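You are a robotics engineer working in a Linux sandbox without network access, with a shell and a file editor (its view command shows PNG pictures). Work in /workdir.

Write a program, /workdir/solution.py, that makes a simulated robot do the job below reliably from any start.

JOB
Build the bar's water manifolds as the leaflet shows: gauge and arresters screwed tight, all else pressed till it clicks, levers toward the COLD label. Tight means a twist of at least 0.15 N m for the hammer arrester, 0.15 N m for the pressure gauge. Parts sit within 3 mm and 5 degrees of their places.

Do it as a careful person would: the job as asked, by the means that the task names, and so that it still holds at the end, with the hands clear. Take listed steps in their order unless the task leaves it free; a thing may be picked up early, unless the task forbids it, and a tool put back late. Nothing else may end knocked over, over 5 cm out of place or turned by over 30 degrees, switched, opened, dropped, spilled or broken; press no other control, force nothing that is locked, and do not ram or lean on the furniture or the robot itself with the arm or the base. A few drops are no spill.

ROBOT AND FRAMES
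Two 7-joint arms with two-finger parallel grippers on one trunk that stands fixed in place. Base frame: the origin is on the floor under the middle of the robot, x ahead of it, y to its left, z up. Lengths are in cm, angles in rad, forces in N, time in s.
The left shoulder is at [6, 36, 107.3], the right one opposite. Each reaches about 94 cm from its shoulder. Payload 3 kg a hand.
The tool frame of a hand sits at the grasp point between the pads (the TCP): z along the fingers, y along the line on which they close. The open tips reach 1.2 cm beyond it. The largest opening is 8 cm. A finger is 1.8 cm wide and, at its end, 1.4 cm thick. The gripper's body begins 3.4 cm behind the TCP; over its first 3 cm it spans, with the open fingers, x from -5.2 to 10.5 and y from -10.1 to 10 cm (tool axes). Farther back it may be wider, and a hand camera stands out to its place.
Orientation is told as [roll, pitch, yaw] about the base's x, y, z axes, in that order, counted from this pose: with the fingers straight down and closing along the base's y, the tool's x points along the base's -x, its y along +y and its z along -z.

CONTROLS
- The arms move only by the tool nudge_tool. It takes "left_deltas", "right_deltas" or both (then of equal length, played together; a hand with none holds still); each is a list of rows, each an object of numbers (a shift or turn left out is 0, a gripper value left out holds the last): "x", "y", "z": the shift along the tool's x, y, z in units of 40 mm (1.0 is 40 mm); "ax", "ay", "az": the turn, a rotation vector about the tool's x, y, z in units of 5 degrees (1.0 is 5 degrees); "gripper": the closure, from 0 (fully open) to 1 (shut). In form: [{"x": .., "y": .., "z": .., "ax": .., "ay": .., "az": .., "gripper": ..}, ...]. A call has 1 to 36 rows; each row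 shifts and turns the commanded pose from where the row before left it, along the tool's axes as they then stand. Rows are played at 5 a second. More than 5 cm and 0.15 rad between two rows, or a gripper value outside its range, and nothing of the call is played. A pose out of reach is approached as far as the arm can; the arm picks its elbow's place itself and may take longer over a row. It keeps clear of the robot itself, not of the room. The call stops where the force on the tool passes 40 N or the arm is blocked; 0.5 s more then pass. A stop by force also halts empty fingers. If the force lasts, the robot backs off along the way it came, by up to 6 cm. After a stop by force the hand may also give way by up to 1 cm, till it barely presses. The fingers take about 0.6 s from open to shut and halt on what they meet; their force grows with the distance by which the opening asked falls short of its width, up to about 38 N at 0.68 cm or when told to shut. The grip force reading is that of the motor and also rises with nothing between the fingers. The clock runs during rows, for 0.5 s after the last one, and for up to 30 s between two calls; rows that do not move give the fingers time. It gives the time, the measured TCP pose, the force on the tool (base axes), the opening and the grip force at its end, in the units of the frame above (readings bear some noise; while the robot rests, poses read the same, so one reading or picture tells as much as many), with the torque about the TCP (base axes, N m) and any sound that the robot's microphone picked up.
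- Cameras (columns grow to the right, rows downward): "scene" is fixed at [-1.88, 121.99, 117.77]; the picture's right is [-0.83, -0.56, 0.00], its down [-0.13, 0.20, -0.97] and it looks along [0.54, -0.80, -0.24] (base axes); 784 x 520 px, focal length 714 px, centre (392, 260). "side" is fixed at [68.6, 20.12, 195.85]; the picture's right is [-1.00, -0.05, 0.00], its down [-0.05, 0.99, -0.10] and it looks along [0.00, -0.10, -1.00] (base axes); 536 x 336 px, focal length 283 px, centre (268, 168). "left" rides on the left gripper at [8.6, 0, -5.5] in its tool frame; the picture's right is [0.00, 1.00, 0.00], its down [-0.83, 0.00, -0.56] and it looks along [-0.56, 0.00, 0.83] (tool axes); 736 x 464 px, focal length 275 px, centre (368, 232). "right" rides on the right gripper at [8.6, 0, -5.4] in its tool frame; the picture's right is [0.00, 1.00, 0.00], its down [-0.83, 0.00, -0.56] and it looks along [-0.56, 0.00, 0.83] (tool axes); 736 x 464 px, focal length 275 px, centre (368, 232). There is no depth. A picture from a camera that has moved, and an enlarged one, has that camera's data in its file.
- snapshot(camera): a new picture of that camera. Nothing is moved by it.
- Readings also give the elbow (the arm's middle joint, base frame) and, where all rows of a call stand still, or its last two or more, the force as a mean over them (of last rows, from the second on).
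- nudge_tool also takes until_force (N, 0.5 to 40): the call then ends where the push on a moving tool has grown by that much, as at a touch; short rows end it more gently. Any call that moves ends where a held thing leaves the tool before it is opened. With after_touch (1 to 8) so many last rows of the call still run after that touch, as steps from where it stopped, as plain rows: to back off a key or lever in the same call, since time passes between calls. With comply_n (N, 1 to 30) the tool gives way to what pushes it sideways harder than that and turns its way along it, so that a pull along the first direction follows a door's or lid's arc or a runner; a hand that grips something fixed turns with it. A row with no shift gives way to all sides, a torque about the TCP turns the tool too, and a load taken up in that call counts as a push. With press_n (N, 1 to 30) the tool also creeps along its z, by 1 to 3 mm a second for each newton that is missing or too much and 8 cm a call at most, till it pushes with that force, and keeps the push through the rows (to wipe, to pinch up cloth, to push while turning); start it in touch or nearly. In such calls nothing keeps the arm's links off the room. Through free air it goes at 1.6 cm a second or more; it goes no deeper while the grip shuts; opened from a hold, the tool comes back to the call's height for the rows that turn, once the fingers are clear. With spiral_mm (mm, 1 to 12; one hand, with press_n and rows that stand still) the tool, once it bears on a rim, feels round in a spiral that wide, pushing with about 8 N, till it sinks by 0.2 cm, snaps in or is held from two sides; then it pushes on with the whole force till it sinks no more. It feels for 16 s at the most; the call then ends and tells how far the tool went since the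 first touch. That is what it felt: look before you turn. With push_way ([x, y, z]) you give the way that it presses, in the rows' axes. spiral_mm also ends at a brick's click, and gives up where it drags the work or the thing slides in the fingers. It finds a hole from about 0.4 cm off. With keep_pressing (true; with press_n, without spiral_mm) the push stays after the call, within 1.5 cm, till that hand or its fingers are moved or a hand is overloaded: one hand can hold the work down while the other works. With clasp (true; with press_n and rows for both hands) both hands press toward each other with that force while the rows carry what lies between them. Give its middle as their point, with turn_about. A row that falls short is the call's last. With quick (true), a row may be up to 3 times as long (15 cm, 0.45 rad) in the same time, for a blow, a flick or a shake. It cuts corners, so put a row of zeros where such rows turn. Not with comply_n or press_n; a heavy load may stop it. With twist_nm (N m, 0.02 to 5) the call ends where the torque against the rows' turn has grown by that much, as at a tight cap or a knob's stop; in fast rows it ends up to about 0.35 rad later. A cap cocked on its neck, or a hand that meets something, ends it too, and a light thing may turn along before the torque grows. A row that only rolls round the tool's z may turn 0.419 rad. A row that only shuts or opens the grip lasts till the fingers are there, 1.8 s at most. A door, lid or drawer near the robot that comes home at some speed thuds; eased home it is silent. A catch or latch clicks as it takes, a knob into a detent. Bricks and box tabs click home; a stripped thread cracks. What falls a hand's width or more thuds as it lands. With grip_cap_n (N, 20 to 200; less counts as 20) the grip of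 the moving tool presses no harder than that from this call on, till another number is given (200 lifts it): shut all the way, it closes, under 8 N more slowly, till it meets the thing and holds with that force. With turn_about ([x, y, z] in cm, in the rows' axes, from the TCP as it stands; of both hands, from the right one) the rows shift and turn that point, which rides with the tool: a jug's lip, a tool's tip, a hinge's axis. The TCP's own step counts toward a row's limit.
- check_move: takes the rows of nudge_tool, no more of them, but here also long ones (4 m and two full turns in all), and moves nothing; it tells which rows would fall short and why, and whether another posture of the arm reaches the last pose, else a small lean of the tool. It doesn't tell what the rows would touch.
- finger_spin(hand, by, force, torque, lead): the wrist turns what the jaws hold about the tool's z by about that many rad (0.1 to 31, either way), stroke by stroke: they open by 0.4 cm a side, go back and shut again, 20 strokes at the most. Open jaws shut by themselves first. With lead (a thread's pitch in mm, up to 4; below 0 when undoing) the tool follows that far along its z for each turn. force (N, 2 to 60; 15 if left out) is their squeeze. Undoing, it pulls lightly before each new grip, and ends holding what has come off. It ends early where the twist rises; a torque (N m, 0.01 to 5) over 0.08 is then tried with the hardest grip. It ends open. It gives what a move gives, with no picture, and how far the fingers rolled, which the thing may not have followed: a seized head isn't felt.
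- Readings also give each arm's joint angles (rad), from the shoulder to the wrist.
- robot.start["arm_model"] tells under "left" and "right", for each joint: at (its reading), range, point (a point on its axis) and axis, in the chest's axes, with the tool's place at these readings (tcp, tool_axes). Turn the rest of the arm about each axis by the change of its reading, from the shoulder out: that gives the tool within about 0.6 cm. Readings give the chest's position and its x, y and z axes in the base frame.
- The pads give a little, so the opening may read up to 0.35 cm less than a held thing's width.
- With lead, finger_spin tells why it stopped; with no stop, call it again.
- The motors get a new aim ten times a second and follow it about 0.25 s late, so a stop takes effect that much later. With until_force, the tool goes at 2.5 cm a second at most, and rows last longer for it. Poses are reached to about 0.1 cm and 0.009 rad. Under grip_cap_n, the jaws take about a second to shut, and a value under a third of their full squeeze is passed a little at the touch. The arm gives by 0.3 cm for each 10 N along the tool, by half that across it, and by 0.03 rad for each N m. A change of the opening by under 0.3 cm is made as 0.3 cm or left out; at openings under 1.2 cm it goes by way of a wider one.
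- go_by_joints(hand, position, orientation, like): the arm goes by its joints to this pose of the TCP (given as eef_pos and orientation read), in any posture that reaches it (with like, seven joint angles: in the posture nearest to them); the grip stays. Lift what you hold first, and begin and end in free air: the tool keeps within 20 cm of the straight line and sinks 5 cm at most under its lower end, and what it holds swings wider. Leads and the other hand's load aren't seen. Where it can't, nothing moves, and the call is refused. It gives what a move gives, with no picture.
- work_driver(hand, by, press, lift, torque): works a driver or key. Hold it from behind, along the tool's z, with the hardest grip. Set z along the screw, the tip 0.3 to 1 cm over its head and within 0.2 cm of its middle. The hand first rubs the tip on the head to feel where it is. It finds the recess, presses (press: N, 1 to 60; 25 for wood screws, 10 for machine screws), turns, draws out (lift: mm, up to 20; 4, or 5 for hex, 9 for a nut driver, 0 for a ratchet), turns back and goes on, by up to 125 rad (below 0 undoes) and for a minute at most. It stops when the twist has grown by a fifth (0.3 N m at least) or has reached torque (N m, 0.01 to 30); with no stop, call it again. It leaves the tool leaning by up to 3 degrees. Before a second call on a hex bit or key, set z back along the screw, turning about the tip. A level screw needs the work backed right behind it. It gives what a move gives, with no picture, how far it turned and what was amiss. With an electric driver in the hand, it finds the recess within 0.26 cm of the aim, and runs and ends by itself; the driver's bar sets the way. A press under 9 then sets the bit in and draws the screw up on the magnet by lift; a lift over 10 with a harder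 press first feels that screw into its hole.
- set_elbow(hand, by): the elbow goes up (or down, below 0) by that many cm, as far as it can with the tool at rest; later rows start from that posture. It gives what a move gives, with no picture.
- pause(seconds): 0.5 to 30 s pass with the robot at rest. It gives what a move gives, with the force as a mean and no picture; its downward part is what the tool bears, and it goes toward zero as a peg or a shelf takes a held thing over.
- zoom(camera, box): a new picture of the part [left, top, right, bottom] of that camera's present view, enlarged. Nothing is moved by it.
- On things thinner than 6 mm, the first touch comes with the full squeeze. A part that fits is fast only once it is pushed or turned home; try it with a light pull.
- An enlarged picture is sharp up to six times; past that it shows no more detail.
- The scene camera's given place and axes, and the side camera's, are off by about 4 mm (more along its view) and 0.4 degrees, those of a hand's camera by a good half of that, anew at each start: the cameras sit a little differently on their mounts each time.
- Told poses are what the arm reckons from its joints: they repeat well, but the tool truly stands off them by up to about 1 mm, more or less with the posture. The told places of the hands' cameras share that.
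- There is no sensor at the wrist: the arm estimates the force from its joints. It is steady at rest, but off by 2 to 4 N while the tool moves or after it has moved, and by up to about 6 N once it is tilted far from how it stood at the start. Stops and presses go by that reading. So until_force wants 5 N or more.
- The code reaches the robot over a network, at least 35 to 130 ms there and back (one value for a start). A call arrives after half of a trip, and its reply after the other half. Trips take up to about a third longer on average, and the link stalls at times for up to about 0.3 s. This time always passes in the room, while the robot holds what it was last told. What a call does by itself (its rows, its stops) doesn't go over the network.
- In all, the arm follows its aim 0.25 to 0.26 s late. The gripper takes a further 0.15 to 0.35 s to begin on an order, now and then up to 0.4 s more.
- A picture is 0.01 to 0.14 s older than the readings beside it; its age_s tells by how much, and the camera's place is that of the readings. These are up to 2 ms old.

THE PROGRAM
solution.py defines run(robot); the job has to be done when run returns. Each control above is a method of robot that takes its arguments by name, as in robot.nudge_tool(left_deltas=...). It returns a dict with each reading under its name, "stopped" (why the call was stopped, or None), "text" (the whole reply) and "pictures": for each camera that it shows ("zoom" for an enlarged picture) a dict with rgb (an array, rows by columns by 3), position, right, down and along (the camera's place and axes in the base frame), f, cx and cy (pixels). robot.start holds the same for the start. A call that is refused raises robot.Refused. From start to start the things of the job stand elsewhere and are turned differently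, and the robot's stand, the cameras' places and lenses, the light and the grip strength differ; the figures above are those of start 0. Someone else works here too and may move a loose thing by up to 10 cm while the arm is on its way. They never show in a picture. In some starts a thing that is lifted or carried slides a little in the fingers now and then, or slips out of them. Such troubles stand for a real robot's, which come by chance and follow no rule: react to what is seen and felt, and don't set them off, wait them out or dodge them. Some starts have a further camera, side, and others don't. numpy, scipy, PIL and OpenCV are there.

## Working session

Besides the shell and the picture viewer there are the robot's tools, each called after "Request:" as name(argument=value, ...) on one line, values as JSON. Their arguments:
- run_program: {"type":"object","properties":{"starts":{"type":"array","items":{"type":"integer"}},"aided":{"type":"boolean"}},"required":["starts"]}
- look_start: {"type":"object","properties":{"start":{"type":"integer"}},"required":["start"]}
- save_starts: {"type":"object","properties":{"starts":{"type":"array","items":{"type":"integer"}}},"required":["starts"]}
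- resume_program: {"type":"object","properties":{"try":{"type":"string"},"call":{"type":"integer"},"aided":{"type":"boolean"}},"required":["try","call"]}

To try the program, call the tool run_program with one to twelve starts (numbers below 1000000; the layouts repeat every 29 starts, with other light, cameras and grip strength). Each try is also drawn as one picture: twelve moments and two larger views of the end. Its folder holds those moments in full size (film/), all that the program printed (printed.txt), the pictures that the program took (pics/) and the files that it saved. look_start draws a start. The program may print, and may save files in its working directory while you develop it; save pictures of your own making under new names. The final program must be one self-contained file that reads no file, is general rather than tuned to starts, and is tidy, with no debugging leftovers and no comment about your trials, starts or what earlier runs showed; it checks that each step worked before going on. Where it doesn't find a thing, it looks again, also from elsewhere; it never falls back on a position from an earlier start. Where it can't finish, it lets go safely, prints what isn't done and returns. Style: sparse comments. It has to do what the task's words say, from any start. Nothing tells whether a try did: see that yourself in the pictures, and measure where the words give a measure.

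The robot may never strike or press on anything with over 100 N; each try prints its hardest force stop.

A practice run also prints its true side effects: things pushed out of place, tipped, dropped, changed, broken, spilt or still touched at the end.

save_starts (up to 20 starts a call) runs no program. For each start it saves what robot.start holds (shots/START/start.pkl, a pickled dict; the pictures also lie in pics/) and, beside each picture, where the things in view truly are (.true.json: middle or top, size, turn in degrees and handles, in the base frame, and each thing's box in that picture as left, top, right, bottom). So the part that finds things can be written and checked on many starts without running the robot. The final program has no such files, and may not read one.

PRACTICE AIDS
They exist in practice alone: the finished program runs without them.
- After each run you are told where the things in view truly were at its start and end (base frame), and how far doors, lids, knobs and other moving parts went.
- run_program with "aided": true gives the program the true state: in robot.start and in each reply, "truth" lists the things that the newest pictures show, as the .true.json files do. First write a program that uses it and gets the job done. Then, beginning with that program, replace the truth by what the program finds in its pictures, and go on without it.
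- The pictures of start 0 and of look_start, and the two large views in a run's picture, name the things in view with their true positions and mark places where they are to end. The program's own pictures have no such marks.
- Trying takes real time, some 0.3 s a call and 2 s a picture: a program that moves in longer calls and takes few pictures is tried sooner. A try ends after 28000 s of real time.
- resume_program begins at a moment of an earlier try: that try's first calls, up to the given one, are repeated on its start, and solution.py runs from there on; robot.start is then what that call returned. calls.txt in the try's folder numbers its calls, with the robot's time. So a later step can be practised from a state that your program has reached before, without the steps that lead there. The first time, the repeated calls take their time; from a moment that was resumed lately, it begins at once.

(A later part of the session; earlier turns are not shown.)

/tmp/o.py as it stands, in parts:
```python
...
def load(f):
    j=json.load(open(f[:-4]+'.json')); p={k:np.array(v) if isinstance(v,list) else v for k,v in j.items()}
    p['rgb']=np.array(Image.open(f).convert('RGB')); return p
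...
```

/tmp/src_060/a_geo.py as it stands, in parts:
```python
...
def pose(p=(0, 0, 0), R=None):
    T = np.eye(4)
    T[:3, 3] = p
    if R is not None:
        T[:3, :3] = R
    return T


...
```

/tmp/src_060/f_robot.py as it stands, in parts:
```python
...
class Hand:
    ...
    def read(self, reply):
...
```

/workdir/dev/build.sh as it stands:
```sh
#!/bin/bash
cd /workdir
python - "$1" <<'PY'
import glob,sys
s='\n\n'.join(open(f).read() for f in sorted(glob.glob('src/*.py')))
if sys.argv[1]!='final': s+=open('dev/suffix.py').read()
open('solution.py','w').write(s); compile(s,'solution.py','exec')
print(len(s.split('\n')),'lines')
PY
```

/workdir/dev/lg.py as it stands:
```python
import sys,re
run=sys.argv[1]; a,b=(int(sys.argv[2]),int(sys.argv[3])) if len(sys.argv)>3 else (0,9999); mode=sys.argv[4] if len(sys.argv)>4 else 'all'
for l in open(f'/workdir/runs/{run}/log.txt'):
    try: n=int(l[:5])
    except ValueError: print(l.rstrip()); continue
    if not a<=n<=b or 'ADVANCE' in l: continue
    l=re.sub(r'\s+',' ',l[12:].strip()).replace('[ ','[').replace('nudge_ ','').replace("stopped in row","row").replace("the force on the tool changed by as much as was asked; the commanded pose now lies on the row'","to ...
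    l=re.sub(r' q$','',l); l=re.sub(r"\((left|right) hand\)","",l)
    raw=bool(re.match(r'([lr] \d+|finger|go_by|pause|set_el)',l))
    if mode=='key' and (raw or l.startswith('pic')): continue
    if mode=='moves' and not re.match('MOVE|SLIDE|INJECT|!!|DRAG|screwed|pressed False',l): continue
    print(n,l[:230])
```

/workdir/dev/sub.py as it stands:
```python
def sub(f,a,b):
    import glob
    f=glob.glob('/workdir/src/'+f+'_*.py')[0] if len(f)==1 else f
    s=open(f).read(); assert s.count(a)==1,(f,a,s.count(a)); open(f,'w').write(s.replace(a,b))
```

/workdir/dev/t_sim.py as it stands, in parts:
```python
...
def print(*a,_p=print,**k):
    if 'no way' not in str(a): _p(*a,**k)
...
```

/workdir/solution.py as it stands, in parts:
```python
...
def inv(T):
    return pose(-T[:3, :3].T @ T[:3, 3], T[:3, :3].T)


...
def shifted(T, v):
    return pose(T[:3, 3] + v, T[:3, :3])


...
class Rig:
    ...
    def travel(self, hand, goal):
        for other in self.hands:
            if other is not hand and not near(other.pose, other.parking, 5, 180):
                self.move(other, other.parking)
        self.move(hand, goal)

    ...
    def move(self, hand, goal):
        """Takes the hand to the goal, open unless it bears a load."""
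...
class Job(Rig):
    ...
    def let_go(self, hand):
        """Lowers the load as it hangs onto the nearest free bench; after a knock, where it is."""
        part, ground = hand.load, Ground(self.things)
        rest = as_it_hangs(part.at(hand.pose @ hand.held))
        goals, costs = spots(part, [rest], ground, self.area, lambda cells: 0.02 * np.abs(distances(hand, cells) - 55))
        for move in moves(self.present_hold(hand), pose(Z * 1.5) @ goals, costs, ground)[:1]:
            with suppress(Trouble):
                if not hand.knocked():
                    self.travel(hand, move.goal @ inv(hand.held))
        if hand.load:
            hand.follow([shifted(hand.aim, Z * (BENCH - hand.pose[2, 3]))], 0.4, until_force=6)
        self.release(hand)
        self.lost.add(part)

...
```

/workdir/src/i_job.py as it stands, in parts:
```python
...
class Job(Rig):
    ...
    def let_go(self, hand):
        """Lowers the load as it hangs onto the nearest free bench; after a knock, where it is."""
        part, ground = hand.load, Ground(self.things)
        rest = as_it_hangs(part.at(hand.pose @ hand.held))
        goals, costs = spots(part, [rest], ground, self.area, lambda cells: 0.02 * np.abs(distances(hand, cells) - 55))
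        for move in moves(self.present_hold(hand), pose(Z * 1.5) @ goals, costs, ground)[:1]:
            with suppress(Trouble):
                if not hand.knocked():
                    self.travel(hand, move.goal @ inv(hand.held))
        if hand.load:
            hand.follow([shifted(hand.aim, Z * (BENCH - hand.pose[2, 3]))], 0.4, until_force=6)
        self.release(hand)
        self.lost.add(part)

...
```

View /workdir/runs/063_start1019/film.png

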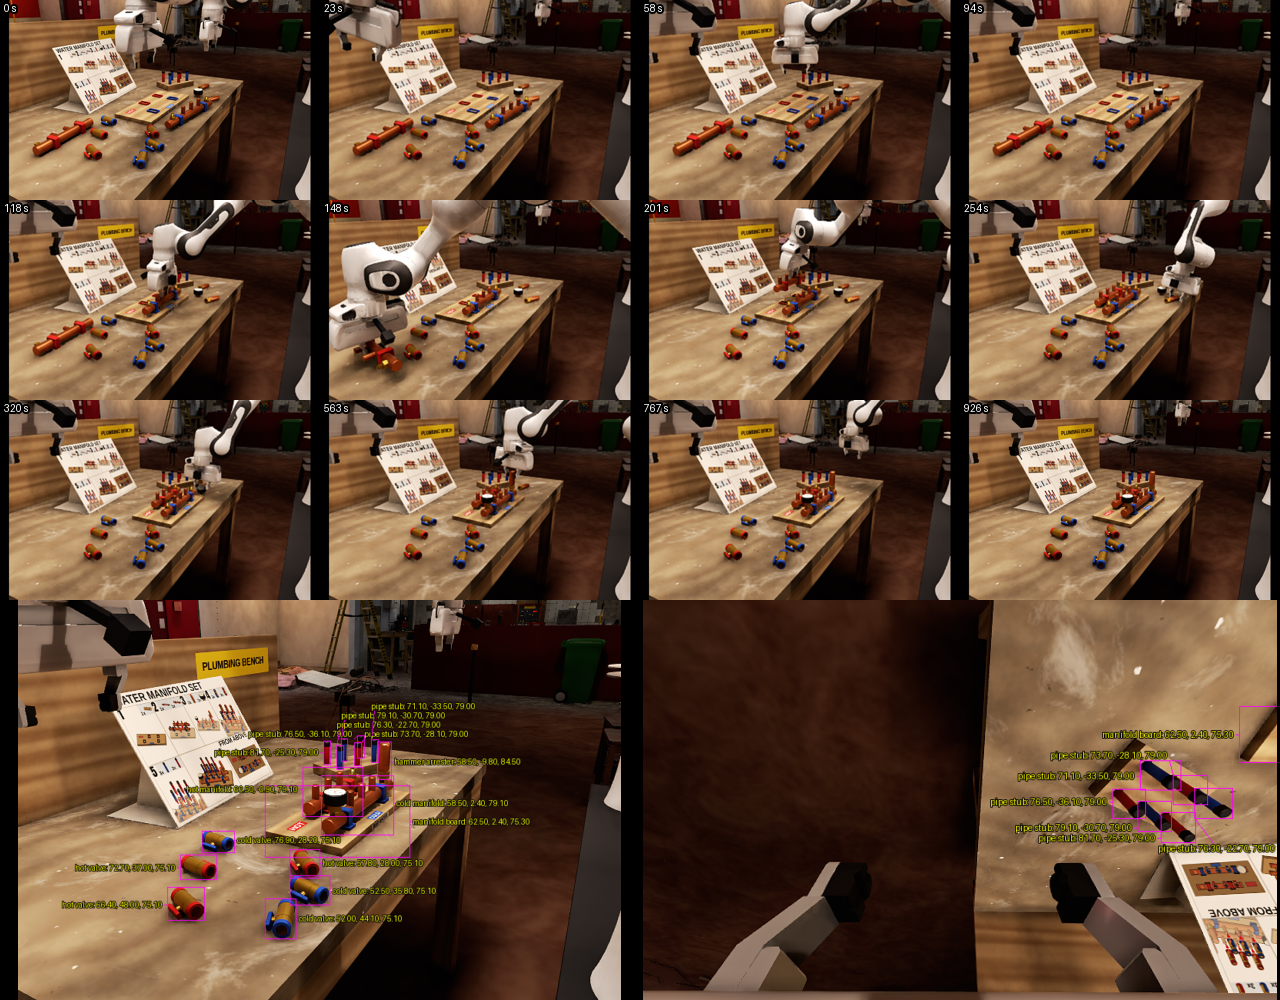

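```bash
cd /workdir; python /tmp/drops.py >/dev/null; python - <<'EOF'
import pickle,numpy as np
np.set_printoptions(precision=0,suppress=True)
for r,k,inj,ph,a,b,p,e,dt in pickle.load(open('/tmp/drops.pkl','rb')):
    if k=='arrester': print(r.replace('start',''),'I' if inj else 'n',ph[:3],'t%.0f'%dt,'from',a,'to',b,'at',p,'->',(e[0][:1],e[1],(e[1]-p)[:2]) if e else None)
EOF
python dev/lg.py 063_start1036 46 70 all | cut -c1-200
```

```text
022_2 n car t3 from [ 54. -22.  78.] to [ 73. -18.  80.] at [ 62. -20.  91.] -> ('', array([ 49., -11.,  75.]), array([-13.,   9.]))
023_4 n car t6 from [ 50. -14.  75.] to [50. 10. 74.] at [50.  7. 91.] -> ('', array([58., 11., 75.]), array([8., 5.]))
025_9 n car t1 from [ 56. -26.  78.] to [60. -9. 80.] at [ 56. -26.  84.] -> ('', array([ 62., -26.,  75.]), array([6., 0.]))
025_9 n low t143 from [ 64. -40.  78.] to [60. -9. 80.] at [ 56. -31.  84.] -> None
026_0 n car t8 from [ 64. -44.  75.] to [ 66. -42.  74.] at [ 66. -43.  84.] -> None
028_14 I car t4 from [ 83. -17.  75.] to [ 58. -40.  75.] at [ 82. -16.  84.] -> ('', array([ 80., -15.,  75.]), array([-2.,  1.]))
028_22 n car t4 from [ 57. -40.  75.] to [ 62. -42.  74.] at [ 60. -41.  85.] -> None
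028_3 I car t5 from [ 52. -32.  75.] to [ 66. -46.  74.] at [ 58. -37.  81.] -> ('', array([ 56., -30.,  75.]), array([-3.,  7.]))
028_3 n car t9 from [ 56. -30.  75.] to [ 66. -46.  74.] at [ 65. -46.  84.] -> ('', array([ 63., -39.,  75.]), array([-2.,  7.]))
028_38 I car t8 from [ 68. -17.  75.] to [74. 46. 75.] at [61. 21. 83.] -> ('S', array([59., 17., 76.]), array([-2., -4.]))
028_38 I car t6 from [ 72. -40.  78.] to [ 61. -11.  80.] at [ 63. -18.  89.] -> ('', array([ 64., -23.,  78.]), array([ 1., -5.]))
029_36 n car t5 from [ 74. -52.  78.] to [ 60. -14.  80.] at [ 61. -20.  90.] -> ('', array([ 62., -24.,  78.]), array([ 1., -4.]))
030_42 n car t4 from [ 66. -36.  78.] to [66. -7. 80.] at [ 66. -17.  87.] -> ('', array([ 70., -25.,  75.]), array([ 4., -8.]))
030_52 n car t3 from [ 77. -41.  75.] to [ 65. -35.  75.] at [ 74. -41.  82.] -> ('', array([ 76., -41.,  75.]), array([ 2., -0.]))
035_41 n car t0 from [ 93. -37.  75.] to [ 58. -51.  75.] at [ 89. -39.  83.] -> ('', array([ 87., -30.,  75.]), array([-2.,  9.]))
035_41 n car t3 from [ 74. -48.  78.] to [ 73. -15.  80.] at [ 71. -45.  86.] -> ('S', array([ 74., -48.,  78.]), array([ 3., -3.]))
036_64 n car t6 from [ 64. -52.  78.] to [ 72. -16.  80.] at [ 80. -22.  88.] -> ('', array([ 80., -26.,  78.]), array([ 0., -4.]))
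036_64 n car t5 from [ 89. -35.  75.] to [ 72. -54.  75.] at [ 76. -49.  83.] -> ('', array([ 91., -42.,  75.]), array([15.,  7.]))
036_64 n car t5 from [ 56. -58.  78.] to [ 64. -16.  80.] at [ 60. -30.  87.] -> ('', array([ 59., -28.,  75.]), array([-1.,  2.]))
036_66 n car t7 from [66. 42. 75.] to [66. 38. 74.] at [66. 40. 83.] -> ('', array([66., 37., 75.]), array([ 0., -3.]))
045_92 n car t4 from [ 63. -23.  75.] to [ 63. -32.  75.] at [ 64. -34.  80.] -> ('', array([ 59., -28.,  75.]), array([-4.,  7.]))
045_95 n car t5 from [64. 44. 78.] to [50.  1. 80.] at [70. 16. 86.] -> ('S', array([69., 20., 78.]), array([-1.,  4.]))
045_98 n car t3 from [ 66. -28.  75.] to [ 66. -30.  74.] at [ 66. -27.  81.] -> ('', array([ 66., -28.,  75.]), array([-0., -0.]))
047_118 n car t3 from [ 60. -54.  75.] to [ 60. -54.  74.] at [ 61. -57.  78.] -> ('', array([ 60., -54.,  75.]), array([-0.,  3.]))
047_120 n car t3 from [ 50. -15.  75.] to [64. 36. 74.] at [ 52. -14.  80.] -> ('S', array([ 49., -15.,  75.]), array([-3., -1.]))
047_121 n car t3 from [ 63. -23.  75.] to [ 64. -36.  74.] at [ 64. -26.  83.] -> ('', array([ 64., -24.,  75.]), array([-0.,  2.]))
050_127 n car t7 from [ 55. -32.  75.] to [ 66. -30.  74.] at [ 66. -31.  85.] -> ('', array([ 62., -31.,  78.]), array([-3., -1.]))
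053_143 n car t9 from [ 51. -37.  75.] to [ 62. -52.  74.] at [ 62. -52.  82.] -> ('', array([ 65., -48.,  75.]), array([3., 5.]))
053_143 n car t8 from [ 54. -18.  75.] to [ 56. -36.  74.] at [ 56. -36.  82.] -> ('', array([ 59., -39.,  75.]), array([ 3., -4.]))
053_195 n car t8 from [ 64. -36.  75.] to [ 64. -36.  74.] at [ 64. -36.  79.] -> ('', array([ 61., -35.,  75.]), array([-3.,  1.]))
060_326 n car t3 from [ 92. -49.  75.] to [ 64. -50.  74.] at [ 91. -50.  84.] -> ('', array([ 99., -55.,  75.]), array([ 8., -5.]))
060_329 n car t3 from [ 47. -22.  75.] to [ 64. -40.  74.] at [ 56. -23.  83.] -> ('', array([ 50., -22.,  75.]), array([-6.,  2.]))
063_1019 n car t3 from [ 60. -32.  75.] to [ 64. -42.  74.] at [ 60. -35.  81.] -> ('', array([ 60., -33.,  75.]), array([-0.,  2.]))
063_1019 n car t4 from [ 60. -33.  75.] to [ 64. -42.  74.] at [ 61. -38.  82.] -> None
46 l 6 [88.33, 15.74, 81.3] F [-1.2, -0.1, 1.3] w 8.0
47 pic 14 left
47 locate hot manifold [1.18] [84.96 13.38 75.8 ] moved [0.03 -0.05 0. ] 0.0
48 l 4 [88.52, 15.73, 80.32] F [-0.8, 0.4, 0.8] w 3.04
49 l 9 {uf: 9} [88.54, 15.76, 76.24] F [0.1, 0.0, 0.8] w 3.04 q [0.06 1.32 0.32 0.94 -0.82 0.49 -2.41]
50 l 1 [88.53, 15.71, 76.36] F [-0.1, 0.3, 1.0] w 1.53
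51 l 1 [88.5, 15.75, 77.04] F [-0.4, -0.1, -2.1] w 1.54
52 l 1 [88.54, 15.74, 77.95] F [1.0, 0.9, -0.8] w 1.53
53 l 8 [83.41, 26.3, 83.5] F [0.2, 0.1, -3.1] w 1.51
54 l 7 [79.33, 42.77, 83.23] F [0.0, 0.0, -2.3] w 1.51
55 l 7 [75.27, 59.1, 84.04] F [1.4, -0.3, -2.4] w 1.51
56 l 7 [63.7, 67.49, 81.77] F [2.7, -0.2, -2.9] w 1.51
57 pic 15 left
57 !! the hot manifold does not sit in the left hand as it should
58 l 2 [63.79, 67.58, 81.85] F [2.6, -0.2, -3.6] w 1.51
59 pic 16 left
59 !! the hot manifold does not sit in the left hand as it should
60 l 2 [63.71, 67.56, 81.87] F [2.5, 0.0, -3.7] w 1.51
61 pic 17 left
61 !! the hot manifold does not sit in the left hand as it should
62 l 2 [63.83, 67.54, 81.83] F [2.4, 1.0, -3.1] w 1.51
63 pic 18 left
63 !! the hot manifold does not sit in the left hand as it should
64 l 3 [62.53, 67.52, 79.58] F [10.5, 3.7, 26.9] w 1.56
65 l 2 [62.38, 67.4, 79.03] F [1.0, 2.0, 0.8] w 1.57 q STOP row 2 : the force on the tool passed its limit at 56 N (the readings are from after the stop); the commanded pose is now the mea
66 l 13 {uf: 6} [62.36, 67.4, 79.03] F [1.5, 1.7, -1.8] w 1.57 q [-0.25 0.69 -0.24 1.92 -0.84 0.43 -1.23] STOP row 2 : touchs line, as far along as th
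67 l 1 [62.37, 67.42, 79.03] F [2.0, 1.5, 0.8] w 3.08
68 l 3 [62.36, 67.39, 83.52] F [2.3, 0.0, -0.6] w 3.08
69 l 5 [65.01, 68.26, 87.2] F [1.4, 1.2, 0.2] w 8.0
70 l 4 [67.64, 69.1, 91.0] F [0.3, 0.1, 0.1] w 8.0
```

```bash
cd /workdir; cat dev/pq.py; python dev/pq.py 063_start1036 2 1 47 57 63 71; python dev/lg.py 063_start1036 40 46 all | cut -c1-160;  python dev/lg.py 063_start1036 70 140 key | cut -c1-160
```

```text
import sys,glob,cv2,numpy as np
from PIL import Image
run,cols,sc=sys.argv[1],int(sys.argv[2]),float(sys.argv[3])
sn=[int(l.split()[0]) for l in open(f'/workdir/runs/{run}/calls.txt') if 'snapshot' in l]
fs=[f for f in sorted(glob.glob(f'/workdir/runs/{run}/pics/*.png'),key=lambda f:int(f.split('/')[-1].split('_')[0])) if '/000_' not in f]
assert len(fs)==len(sn),(len(fs),len(sn))
ims=[]
for a in sys.argv[4:]:
    i=next(i for i,n in enumerate(sn) if n>=int(a))
    im=cv2.resize(np.array(Image.open(fs[i]).convert('RGB')),None,fx=sc,fy=sc,interpolation=cv2.INTER_AREA)
    cv2.putText(im,str(sn[i]),(4,16),0,.55,(255,255,0),1); ims.append(im)
while len(ims)%cols: ims.append(ims[0]*0)
Image.fromarray(np.vstack([np.hstack(ims[i:i+cols]) for i in range(0,len(ims),cols)])).save('/tmp/a.png')
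40 l 14 [67.6, 8.0, 89.29] F [1.5, 0.1, 1.8] w 8.0 q [0.47 0.59 -0.05 1.69 0.04 0.86 0.93]
41 pic 13 left
41 find gauge [0.93, 0.6, 0.62, 0.44] [[51.7, -13.4, 76.2]]
41 find arrester [1.03, 1.1, 0.44, 0.38, 0.43] [[62.7, -11.7, 75.3], [64.9, -26.3, 75.3]]
41 find cold valve [1.04, 0.98, 1.05, 0.54, 0.58, 0.53] [[87.1, 44.4, 75.2], [60.1, 50.7, 75.2], [68.1, 39.6, 75.2]]
41 find hot valve [1.08, 1.12, 1.06, 0.61, 0.64, 0.56] [[69.1, 53.9, 75.2], [57.8, 32.8, 75.2], [63.4, 40.7, 75.2]]
41 mounts [(array([-0.05, -0.1 , 0.04]), array([-0.2 , -0.09, 0.58])), (array([-0.36, -0.19, 0.91]), array([0.03, -0.02, 0.02]))]
41 MOVE left hot manifold [84.93 13.43 75.8 ] -> [69.2 61.51 75.8 ] lean 30>30 skew 0 cost 10.6
42 l 8 [73.14, 10.01, 87.2] F [-0.1, -0.4, 0.8] w 8.0
43 l 8 [78.69, 12.14, 86.91] F [0.3, -0.1, -0.1] w 8.0
44 l 8 [84.15, 14.31, 86.93] F [-0.5, 0.2, 0.0] w 8.0
45 l 7 [88.37, 15.92, 86.92] F [0.3, 0.8, -0.3] w 8.0
46 l 6 [88.33, 15.74, 81.3] F [-1.2, -0.1, 1.3] w 8.0
75 locate hot manifold [0.41, 1.18, 0.63, 0.62, 0.47, 1.19, 0.7, 0.66, 0.7] [64.05 66.1 76.49] moved [-0.62 4.86 -4.68] 90.2
75 MOVE left cold manifold [54.37 7.94 76.47] -> [67.51 10.1 75.8 ] lean 0>0 skew 0 cost 0.0
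78 locate cold manifold [1.14] [54.39 7.91 76.47] moved [0.03 -0.03 0. ] 0.0
85 in hand 0.58x457 0.67x459 0.60x455 0.74x469 [0. -0.01 0.06] [0.02 0.31 -0.06]
85 locate board [1.22] [71.49 10.1 74.93] moved [-0.01 -0.05 0. ] 0.0
88 in hand 0.72x468 [0.01 -0. -0. ] [-0.02 -0.03 -0. ]
88 locate board [1.16] [71.48 10.11 74.93] moved [-0.01 0.01 0. ] 0.1
90 lower: height 0.14
90 entered: height 0.14 off [-0.03 0.02]
99 !! the cold manifold has to go the other way round
101 in hand 0.71x472 [-0.05 0. -0.06] [-0.06 -0.54 0.08]
103 in hand 0.76x470 [0.04 -0. -0.04] [-0.15 -0.12 -0.1 ]
105 lower: height -0.03
107 MOVE left cold manifold [75.95 46. 76.47] -> [67.49 10.06 75.8 ] lean 0>0 skew 0 cost 0.5
109 locate cold manifold [1.02] [75.96 46.04 76.47] moved [0.01 0.05 0. ] 0.0
117 in hand 0.71x467 [-0.03 -0.01 -0.02] [-0.07 -0.15 -0.23]
117 locate board [1.29] [71.48 10.14 74.93] moved [-0. 0.03 0. ] 0.0
120 in hand 0.73x442 [0.01 -0.01 -0.01] [0.01 0.04 -0.04]
120 locate board [1.26] [71.49 10.15 74.93] moved [0.01 0.02 0. ] 0.1
122 lower: height 0.12
122 entered: height 0.12 off [0.07 -0.04]
126 pressed True height -0.00
128 MOVE left hot manifold [64.05 66.1 76.49] -> [75.5 10.18 75.8 ] lean 0>0 skew 0 cost 0.5
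132 locate hot manifold [1.21] [64.02 66.1 76.49] moved [-0.02 0. 0. ] 0.0
138 !! the hot manifold slipped out of the left hand
```

View /tmp/a.png

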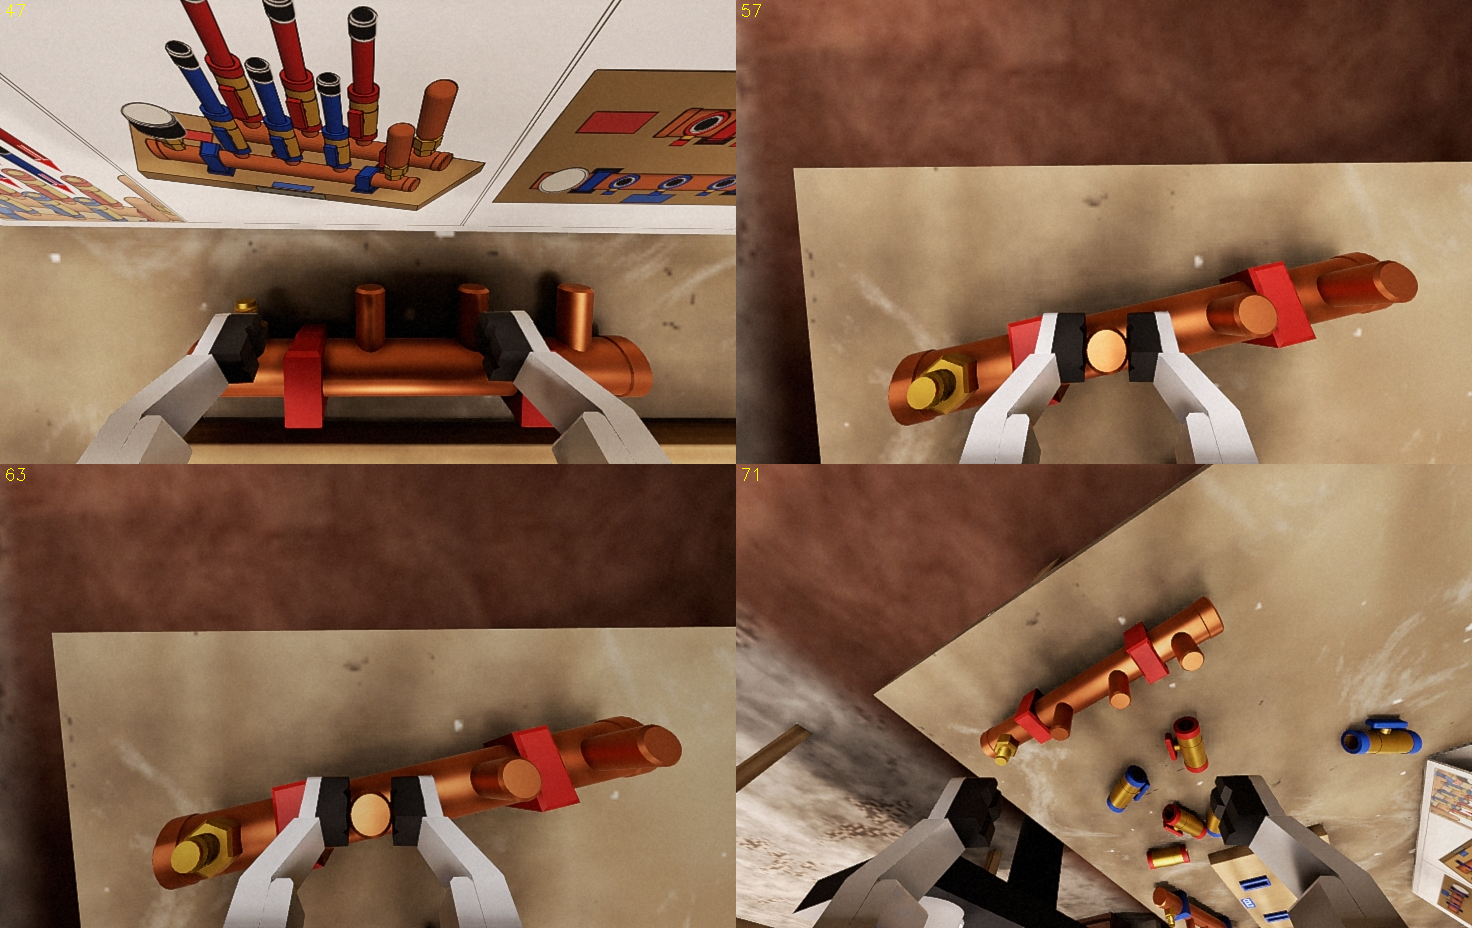

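```bash
cd /workdir; python - <<'EOF'
import glob,json,numpy as np
np.set_printoptions(precision=1,suppress=True)
for run,first in (('061_start1019',520),('062_start1036',620)):
    sn=[int(l.split()[0]) for l in open(f'runs/{run}/calls.txt') if 'snapshot' in l]
    fs=[f for f in sorted(glob.glob(f'runs/{run}/pics/*.json'),key=lambda f:int(f.split('/')[-1].split('_')[0])) if '/000_' not in f and 'true' not in f]
    print(run,len(sn),len(fs),open(f'runs/{run}/calls.txt').read().split('\n')[-2])
    for n,f in list(zip(sn,fs))[-14:]:
        d=json.load(open(f)); p=np.array(d['position']); a=np.array(d['along'])
        print('  ',n,f.split('/')[-1],p,'looks at',p+a*(75-p[2])/a[2])
EOF
sed -n '/    def follow/,/    def grip/p' src/f_robot.py
```

```text
061_start1019 82 82 608 1351.2 s nudge_tool
   505 552_right.json [ 65.1 -26.5  92.8] looks at [ 77.  -28.7  75. ]
   513 560_right.json [ 55.8  14.  101.2] looks at [72.8  9.1 75. ]
   523 571_right.json [ 75.  -19.8  92.8] looks at [ 84.2 -27.7  75. ]
   533 581_left.json [81.7  4.2 96.2] looks at [67.1  4.1 75. ]
   536 584_left.json [63.  11.8 99.6] looks at [67.1  4.4 75. ]
   538 586_left.json [ 51.5  -4.6 101.4] looks at [67.1  4.4 75. ]
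   544 592_right.json [ 91.9  -5.5 100.9] looks at [90.2 -6.4 75. ]
   549 598_right.json [ 71.7 -17.  106.4] looks at [90.3 -6.2 75. ]
   551 600_right.json [ 62.8 -36.5  92.8] looks at [ 74.3 -32.5  75. ]
   559 608_right.json [ 47.5   4.2 101.1] looks at [64.9  8.6 75. ]
   568 617_right.json [ 83.9 -37.9  93. ] looks at [ 77.  -27.8  75. ]
   576 625_right.json [ 59.8  -6.7 101.2] looks at [51.2  8.7 75. ]
   585 635_right.json [ 77.  -44.7  92.9] looks at [ 76.1 -32.8  75. ]
   593 643_right.json [ 63.6  -2.5 101.1] looks at [64.  15.1 75. ]
062_start1036 96 96 686 1508.1 s nudge_tool
   570 623_right.json [ 46.1   9.3 101.1] looks at [61.5 18.4 75. ]
   580 633_right.json [ 86.6 -23.9  92.8] looks at [ 77.8 -15.5  75. ]
   590 644_left.json [80.2 -2.2 99.3] looks at [72.7  2.2 75. ]
   592 646_left.json [80.3 14.8 96.5] looks at [73.1  2.1 75. ]
   595 649_left.json [60.2 -5.  96.4] looks at [73.1  2.3 75. ]
   601 655_left.json [ 92.6   3.8 100.8] looks at [90.8  4.7 75. ]
   607 661_right.json [ 72.2 -15.9  92.8] looks at [ 75.8 -27.6  75. ]
   615 669_right.json [ 55.4  19.9 101. ] looks at [68.4  7.5 75. ]
   625 680_right.json [ 88.8 -26.   93. ] looks at [ 77.  -23.2  75. ]
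   633 688_right.json [ 61.9   6.2 101.1] looks at [45.  10.5 75. ]
   643 698_right.json [ 70.3 -22.8  92.7] looks at [ 76.6 -33.1  75. ]
   651 706_right.json [ 49.4  10.1 101.2] looks at [58.5 -5.1 75. ]
   663 719_right.json [ 72.3 -30.2  92.8] looks at [ 84.5 -29.9  75. ]
   671 727_right.json [ 53.2   8.4 101. ] looks at [70.9  8.6 75. ]
    def follow(self, way, length=4.5, angle=0.14, width=None, **options):
        """Moves the tool through the poses; tells whether it got through without a stop."""
        poses = [self.aim] + steps([self.aim, *way], length, angle)
        rows = []
        for A, B in zip(poses, poses[1:]):
            D = inv(A) @ B
            values = np.r_[D[:3, 3] / 4, rotvec(D[:3, :3]) / (5 * DEG)]
            rows.append(dict(zip(("x", "y", "z", "ax", "ay", "az"), values.tolist())))
        if width is not None:
            rows[0]["gripper"] = 1 - width / 8
        for i in range(0, len(rows), 36):
            self.play(rows[i:i + 36], **options)
            self.aim = poses[min(i + 36, len(rows))]
            d, a = gap(self.aim, self.pose)
            self.aim = between(self.aim, self.pose, 1 if self.stopped or d > 0.4 or a > 0.03 else 0.5)
            if self.stopped:
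                return False
        return True

    def push(self, way, force, **options):
        self.follow(way, press_n=force, push_way=(-self.pose[2, :3]).tolist(), **options)
        self.aim = self.pose

    def sway(self, force):
        """The shift that makes up for the arm's outward give when it presses down with that force."""
        return 0.016 * force * unit((self.shoulder - self.pose[:3, 3]) * (1, 1, 0))

    def bear_down(self, force, shift, turns=()):
        """Presses down while the aim shifts sideways and then turns to and fro (degrees)."""
        way = [shifted(self.aim, shift * k / 3) for k in (1, 2, 3)]
        self.push(way + [way[-1] @ turn(Z * a * DEG) for a in (*turns, 0, 0, 0)], force)

    def grip(self, width):
```

```bash
cd /workdir; python - <<'EOF'
exec(open('/workdir/dev/sub.py').read())
sub('i','pose(Z * 1.5) @ goals, costs','pose(Z * 8) @ goals, costs')
EOF
grep -n "leaflet" -B1 -A4 src/d_parts.py | head -50; grep -n "^def postures" -A48 src/b_arm.py; sed -n 70,130p dev/suffix.py | cut -c1-220; grep -n "^def tool" -A4 src/*.py
```

```text
44-    "board": board_solids(),
45:    "leaflet": [box((0, -21, 0), (0.1, 21, 30), WHITE), box((0.05, -23, -2), (0.15, 23, 30), WOOD)],
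46-    "rack": [RACK],
47-    "full rack": [RACK] + [s for paint, at in HOLES for s in stub_solids(paint, at)],
48-    "cold manifold": manifold_solids(BLUE, -15.13, (-8.8, 8.8), (-12.2, 12.2)),
49-    "hot manifold": manifold_solids(RED, -8.57, (-2.75, 8.8), (12.2,)),
--
62-RESTS = {
63:    "leaflet": [pose(Z * 0.8) @ turn(Y * 30 * DEG)],
64-    "board": [np.eye(4)],
65-    "rack": [np.eye(4)],
66-    "manifold": [np.eye(4)] + [pose(Z * 1.8) @ turn(X * s * np.pi / 2) for s in (1, -1)],
67-    "valve": [pose(Z * 3.05), *(pose(Z * 1.25) @ turn(-X * 14 * DEG) @ turn(Y * s * np.pi / 2) for s in (1, -1)),
11:def postures(tools, shoulder, side):
12-    """The best posture for each tool pose: its cost (inf if out of reach), joints, and points from the elbow on."""
13-    mirror = np.array([1, -side, 1.0])
14-    R = tools[:, :3, :3] * mirror * mirror[:, None]
15-    c, s = np.cos(ROLLS)[:, None], np.sin(ROLLS)[:, None]
16-    x, y, z3 = R[:, None, :, 0], R[:, None, :, 1], R[:, None, :, 2]
17-    x3, y3 = c * x - s * y, s * x + c * y
18-    wrist = ((tools[:, :3, 3] - shoulder) * mirror)[:, None] - HAND[0] * x3 - HAND[2] * z3
19-    d = np.linalg.norm(wrist, axis=-1)
20-    a, b = np.linalg.norm(UPPER), np.linalg.norm(FORE)
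21-    bend = np.arccos(np.clip((d * d - a * a - b * b) / (2 * a * b), -1, 1))
22-    q4 = bend + np.arctan2(UPPER[0], UPPER[2]) - np.arctan2(FORE[0], FORE[2])
23-    along = (FORE[2] + UPPER[0] * np.sin(q4) + UPPER[2] * np.cos(q4)) / d
24-    u = wrist / d[..., None]
25-    ux, uz = dot(u, x3), dot(u, z3)
26-    ratio = along / np.hypot(ux, uz)
27-    q6 = wrap(np.arctan2(-ux, uz) - np.arccos(np.clip(ratio, -1, 1)))
28-    z2 = np.cos(q6)[..., None] * z3 - np.sin(q6)[..., None] * x3
29-    y2 = unit(np.cross(u, z2) + 1e-9)
30-    x2 = np.cross(y2, z2)
31-    q5 = np.arctan2(-dot(y3, x2), dot(y3, y2))
32-    c, s = np.cos(q4)[..., None], np.sin(q4)[..., None]
33-    x1, z1 = c * x2 + s * z2, c * z2 - s * x2
34-    flip = np.where(z1[..., 0] - x1[..., 2] < 0, -1, 1)
35-    q1, q2 = np.arctan2(flip * z1[..., 1], flip * z1[..., 0]), flip * np.arccos(np.clip(z1[..., 2], -1, 1))
36-    q3 = np.arctan2(flip * y2[..., 2], -flip * x1[..., 2])
37-    q = np.stack([q1, q2, q3, q4, q5, q6, ROLLS + 0 * q1], -1)
38-    room = np.minimum(q - LIMITS[:, 0], LIMITS[:, 1] - q)
39-    cost = (np.maximum(0, 0.45 - room) ** 2).sum(-1) * 12 + 2.5 * y2[..., 2] ** 2 + 0.3 * q5 ** 2
40-    cost = cost + 0.25 * np.maximum(0, d - 67.5) ** 2
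41-    cost[(room.min(-1) < 0.08) | (d > 71.3) | (np.abs(ratio) > 1) | (x2[..., 2] > 0.3)] = np.inf
42-    i = np.arange(len(tools)), cost.argmin(1)
43-    wrist, x2, z2, y3, x3, z3 = wrist[i], x2[i], z2[i], y3[i], x3[i], z3[:, 0]
44-    balls = [wrist - FORE[0] * x2 - FORE[2] * z2] + [wrist - k * z2 for k in (38, 30, 22)]
45-    balls += [wrist - 12 * z2 + k * y3 for k in (-5, 5)] + [wrist + k * y3 for k in (-7, 0, 7)]
46-    balls += [wrist + HAND[0] * x3 + k * z3 for k in (-3, 3)]
47-    return cost[i], q[i], np.stack(balls, 1) * mirror + shoulder
_wrap(Job, 'screw', None, lambda s, r, c, h: L('   screwed', r, 'height %.2f' % ((h.pose @ h.held)[2, 3] - 80.4)))
_settle = settle
def settle(*a, **k):
    r = _settle(*a, **k); _S.setdefault('scores', []).append(round(float(r[1]), 2)); return r
_fit = fit
def fit(*a, **k):
    r = _fit(*a, **k); _S.setdefault('fits', []).append('%.2fx%d' % r[1:]); return r
def _b(s, *a): _S['scores'] = []
def _lb(s, t, *a): _b(s); return t.T
_wrap(Rig, 'locate', _lb, lambda s, r, c, t, *a: L('   locate', t.kind, _S['scores'], 'LOST' if t in s.lost else 'STRAY' if t in s.strays else '', t.middle(), 'moved', t.T[:3, 3] - c[:3, 3], '%.1f' % (gap(c, t.T)[1] / DE
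def _tr(t):
    if not _S['truth']: return ''
    T = _S['truth']['things'] if isinstance(_S['truth'], dict) else _S['truth']
    c = apply(t.T, (surface(t.kind)[0].min(0) + surface(t.kind)[0].max(0)) / 2)
    o = [x for x in T if t.family in x['name'].split()[-1] and 'centre' in x]
    if not o: return 'TRUE none'
    x = min(o, key=lambda x: np.linalg.norm(c - x['centre']))
    return 'TRUE %s tilt %s/%.0f' % (np.array(x['centre']) - c, x.get('tilt'), np.arccos(np.clip(t.T[2, 2], -1, 1)) / DEG)
def _mb(s, h, v):
    _S['fits'] = []; _S.setdefault('meas', []).append(dict(pic=_S['pics'], n=_S['n'], kind=h.load.kind, pose=h.pose, held=h.held, width=h.width, mount=h.mount,
        things=[(t.kind, t.T) for t in s.things], truth=_S['truth']))
    pickle.dump(_S['meas'], open('meas.pkl', 'wb')); return h.held
def _ma(s, r, c, h, v):
    D = h.held @ inv(c); L('   in hand', ' '.join(_S['fits']), D[:3, 3], rotvec(D[:3, :3]) / DEG, _tr(h.load.at(h.pose @ h.held)))
_wrap(Rig, 'measure', _mb, _ma)
_wrap(Rig, 'find', _b, lambda s, r, c, k, *a: L('   find', k, _S['scores'], [t.middle().round(1).tolist() for t in s.things if t.kind == k]))
def _sa(s, r, c):
    pickle.dump(([(t.kind, t.T) for t in s.things], [h.mount for h in s.hands]), open('found.pkl', 'wb'))
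    L('mounts', [(h.mount[:3, 3], rotvec(h.mount[:3, :3]) / DEG) for h in s.hands])
    if os.path.exists('/workdir/dev/survey_only'): raise Trouble('survey only')
_wrap(Rig, 'survey', None, _sa)
_run = run
def run(robot):
    t0 = time.time(); p = _Proxy(robot)
    if 'arm_model' not in robot.start or robot.start.get('clock', 0) > 1:
        f = open('/workdir/dev/resume.txt').read().strip(); st = pickle.load(open(f, 'rb')); _S['n'] = int(f.split('_')[-1][:-4])
        s0 = pickle.load(open('/workdir/shots/0/start.pkl', 'rb'))
        p.start = {**s0, **robot.start, 'pictures': s0['pictures']}
        def survey(self):
            for h, (m, c, sh) in zip(self.hands, st['hands']): h.mount, h.camera, h.shoulder = m, c, sh
            self.things = [Thing(k, T) for k, T, _ in st['things']]
            self.lost = {t for t, x in zip(self.things, st['things']) if x[2]}
            self.leaflet, self.board, self.rack = (next(t for t in self.things if t.kind == k) for k in ('leaflet', 'board', 'rack'))
            self.area = np.unpackbits(st['area'])[:Ground.SHAPE[0] * Ground.SHAPE[1]].reshape(Ground.SHAPE) > 0
            for k, idx in st['done'].items():
                for i in idx: self.board.add(Thing(k), SEATS[k][i])
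                self.open[k] = [s for i, s in enumerate(SEATS[k]) if i not in idx]
        Job.survey = survey
    try:
        _run(p)
        if 'truth' in robot.start:
            T = {}
            for c in [c for c in ('scene', 'side') if c in robot.start['pictures']]:
                t = robot.snapshot(camera=c)['truth']
                for x in (t['things'] if isinstance(t, dict) else t): T[x['name'], tuple(x['centre'])] = x
            pickle.dump(list(T.values()), open('end.pkl', 'wb'))
    except Exception: L(traceback.format_exc()); _print(traceback.format_exc()[-600:])
    _print('calls', _S['n'], 'clock %.0f real %.0f cpu %.0f' % (_S['clock'], time.time() - t0, time.process_time()))
src/f_robot.py:9:def tool(p, yaw=0.0, pitch=0.0, roll=0.0):
src/f_robot.py-10-    return pose(p, rot(Z * yaw) @ rot(Y * pitch) @ rot(X * roll) @ DOWN)
src/f_robot.py-11-
src/f_robot.py-12-
src/f_robot.py-13-def steps(way, length, angle):
```

```bash
cd /workdir; python dev/pq.py 061_start1019 2 1 544 549; cp /tmp/a.png /tmp/b.png; python dev/pq.py 062_start1036 2 1 595 601; python - <<'EOF'
import cv2,numpy as np
cv2.imwrite('/tmp/a.png',np.vstack([cv2.imread('/tmp/b.png'),cv2.imread('/tmp/a.png')]))
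EOF
```

```text
(no output)
```

View /tmp/a.png

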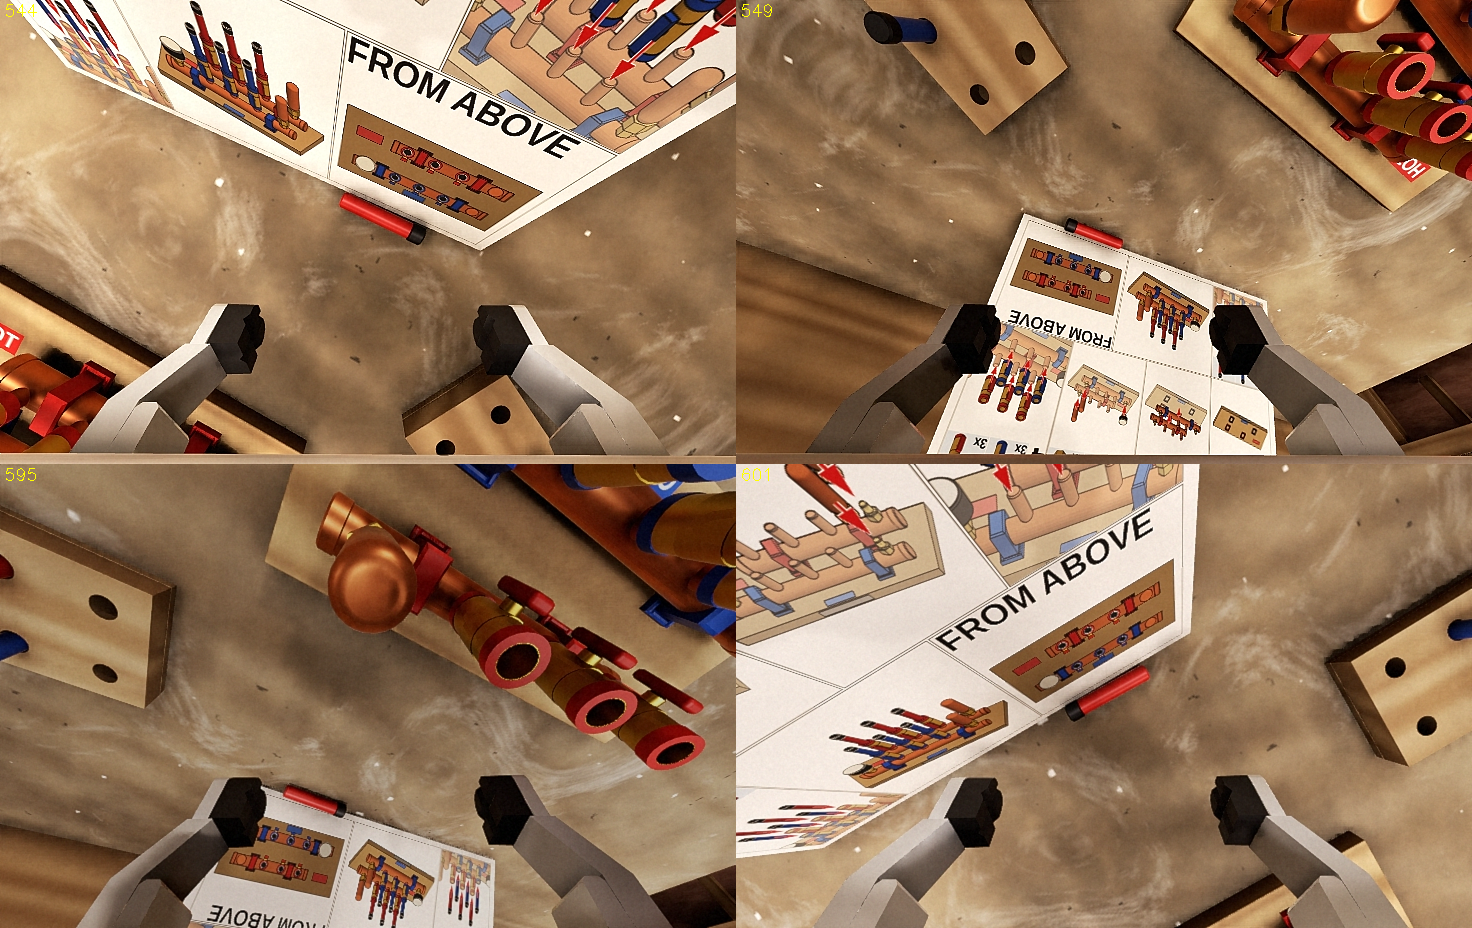

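```bash
cd /workdir; python - <<'EOF'
exec(open('/workdir/dev/sub.py').read())
sub('i','pose(Z * 8) @ goals, costs','pose(Z * 1.5) @ goals, costs')
sub('i','''                    self.travel(hand, move.goal @ inv(hand.held))
''','''                    self.travel(hand, shifted(move.goal @ inv(hand.held), Z * 6))  # It may hang lower than thought.
''')
EOF
dev/build.sh final; awk 'length>120' solution.py; diff solution.py dev/solution_061.py; cp solution.py dev/solution_064.py
```

```text
2101 lines
1964c1964
<                     self.travel(hand, shifted(move.goal @ inv(hand.held), Z * 6))  # It may hang lower than thought.
---
>                     self.travel(hand, move.goal @ inv(hand.held))
```

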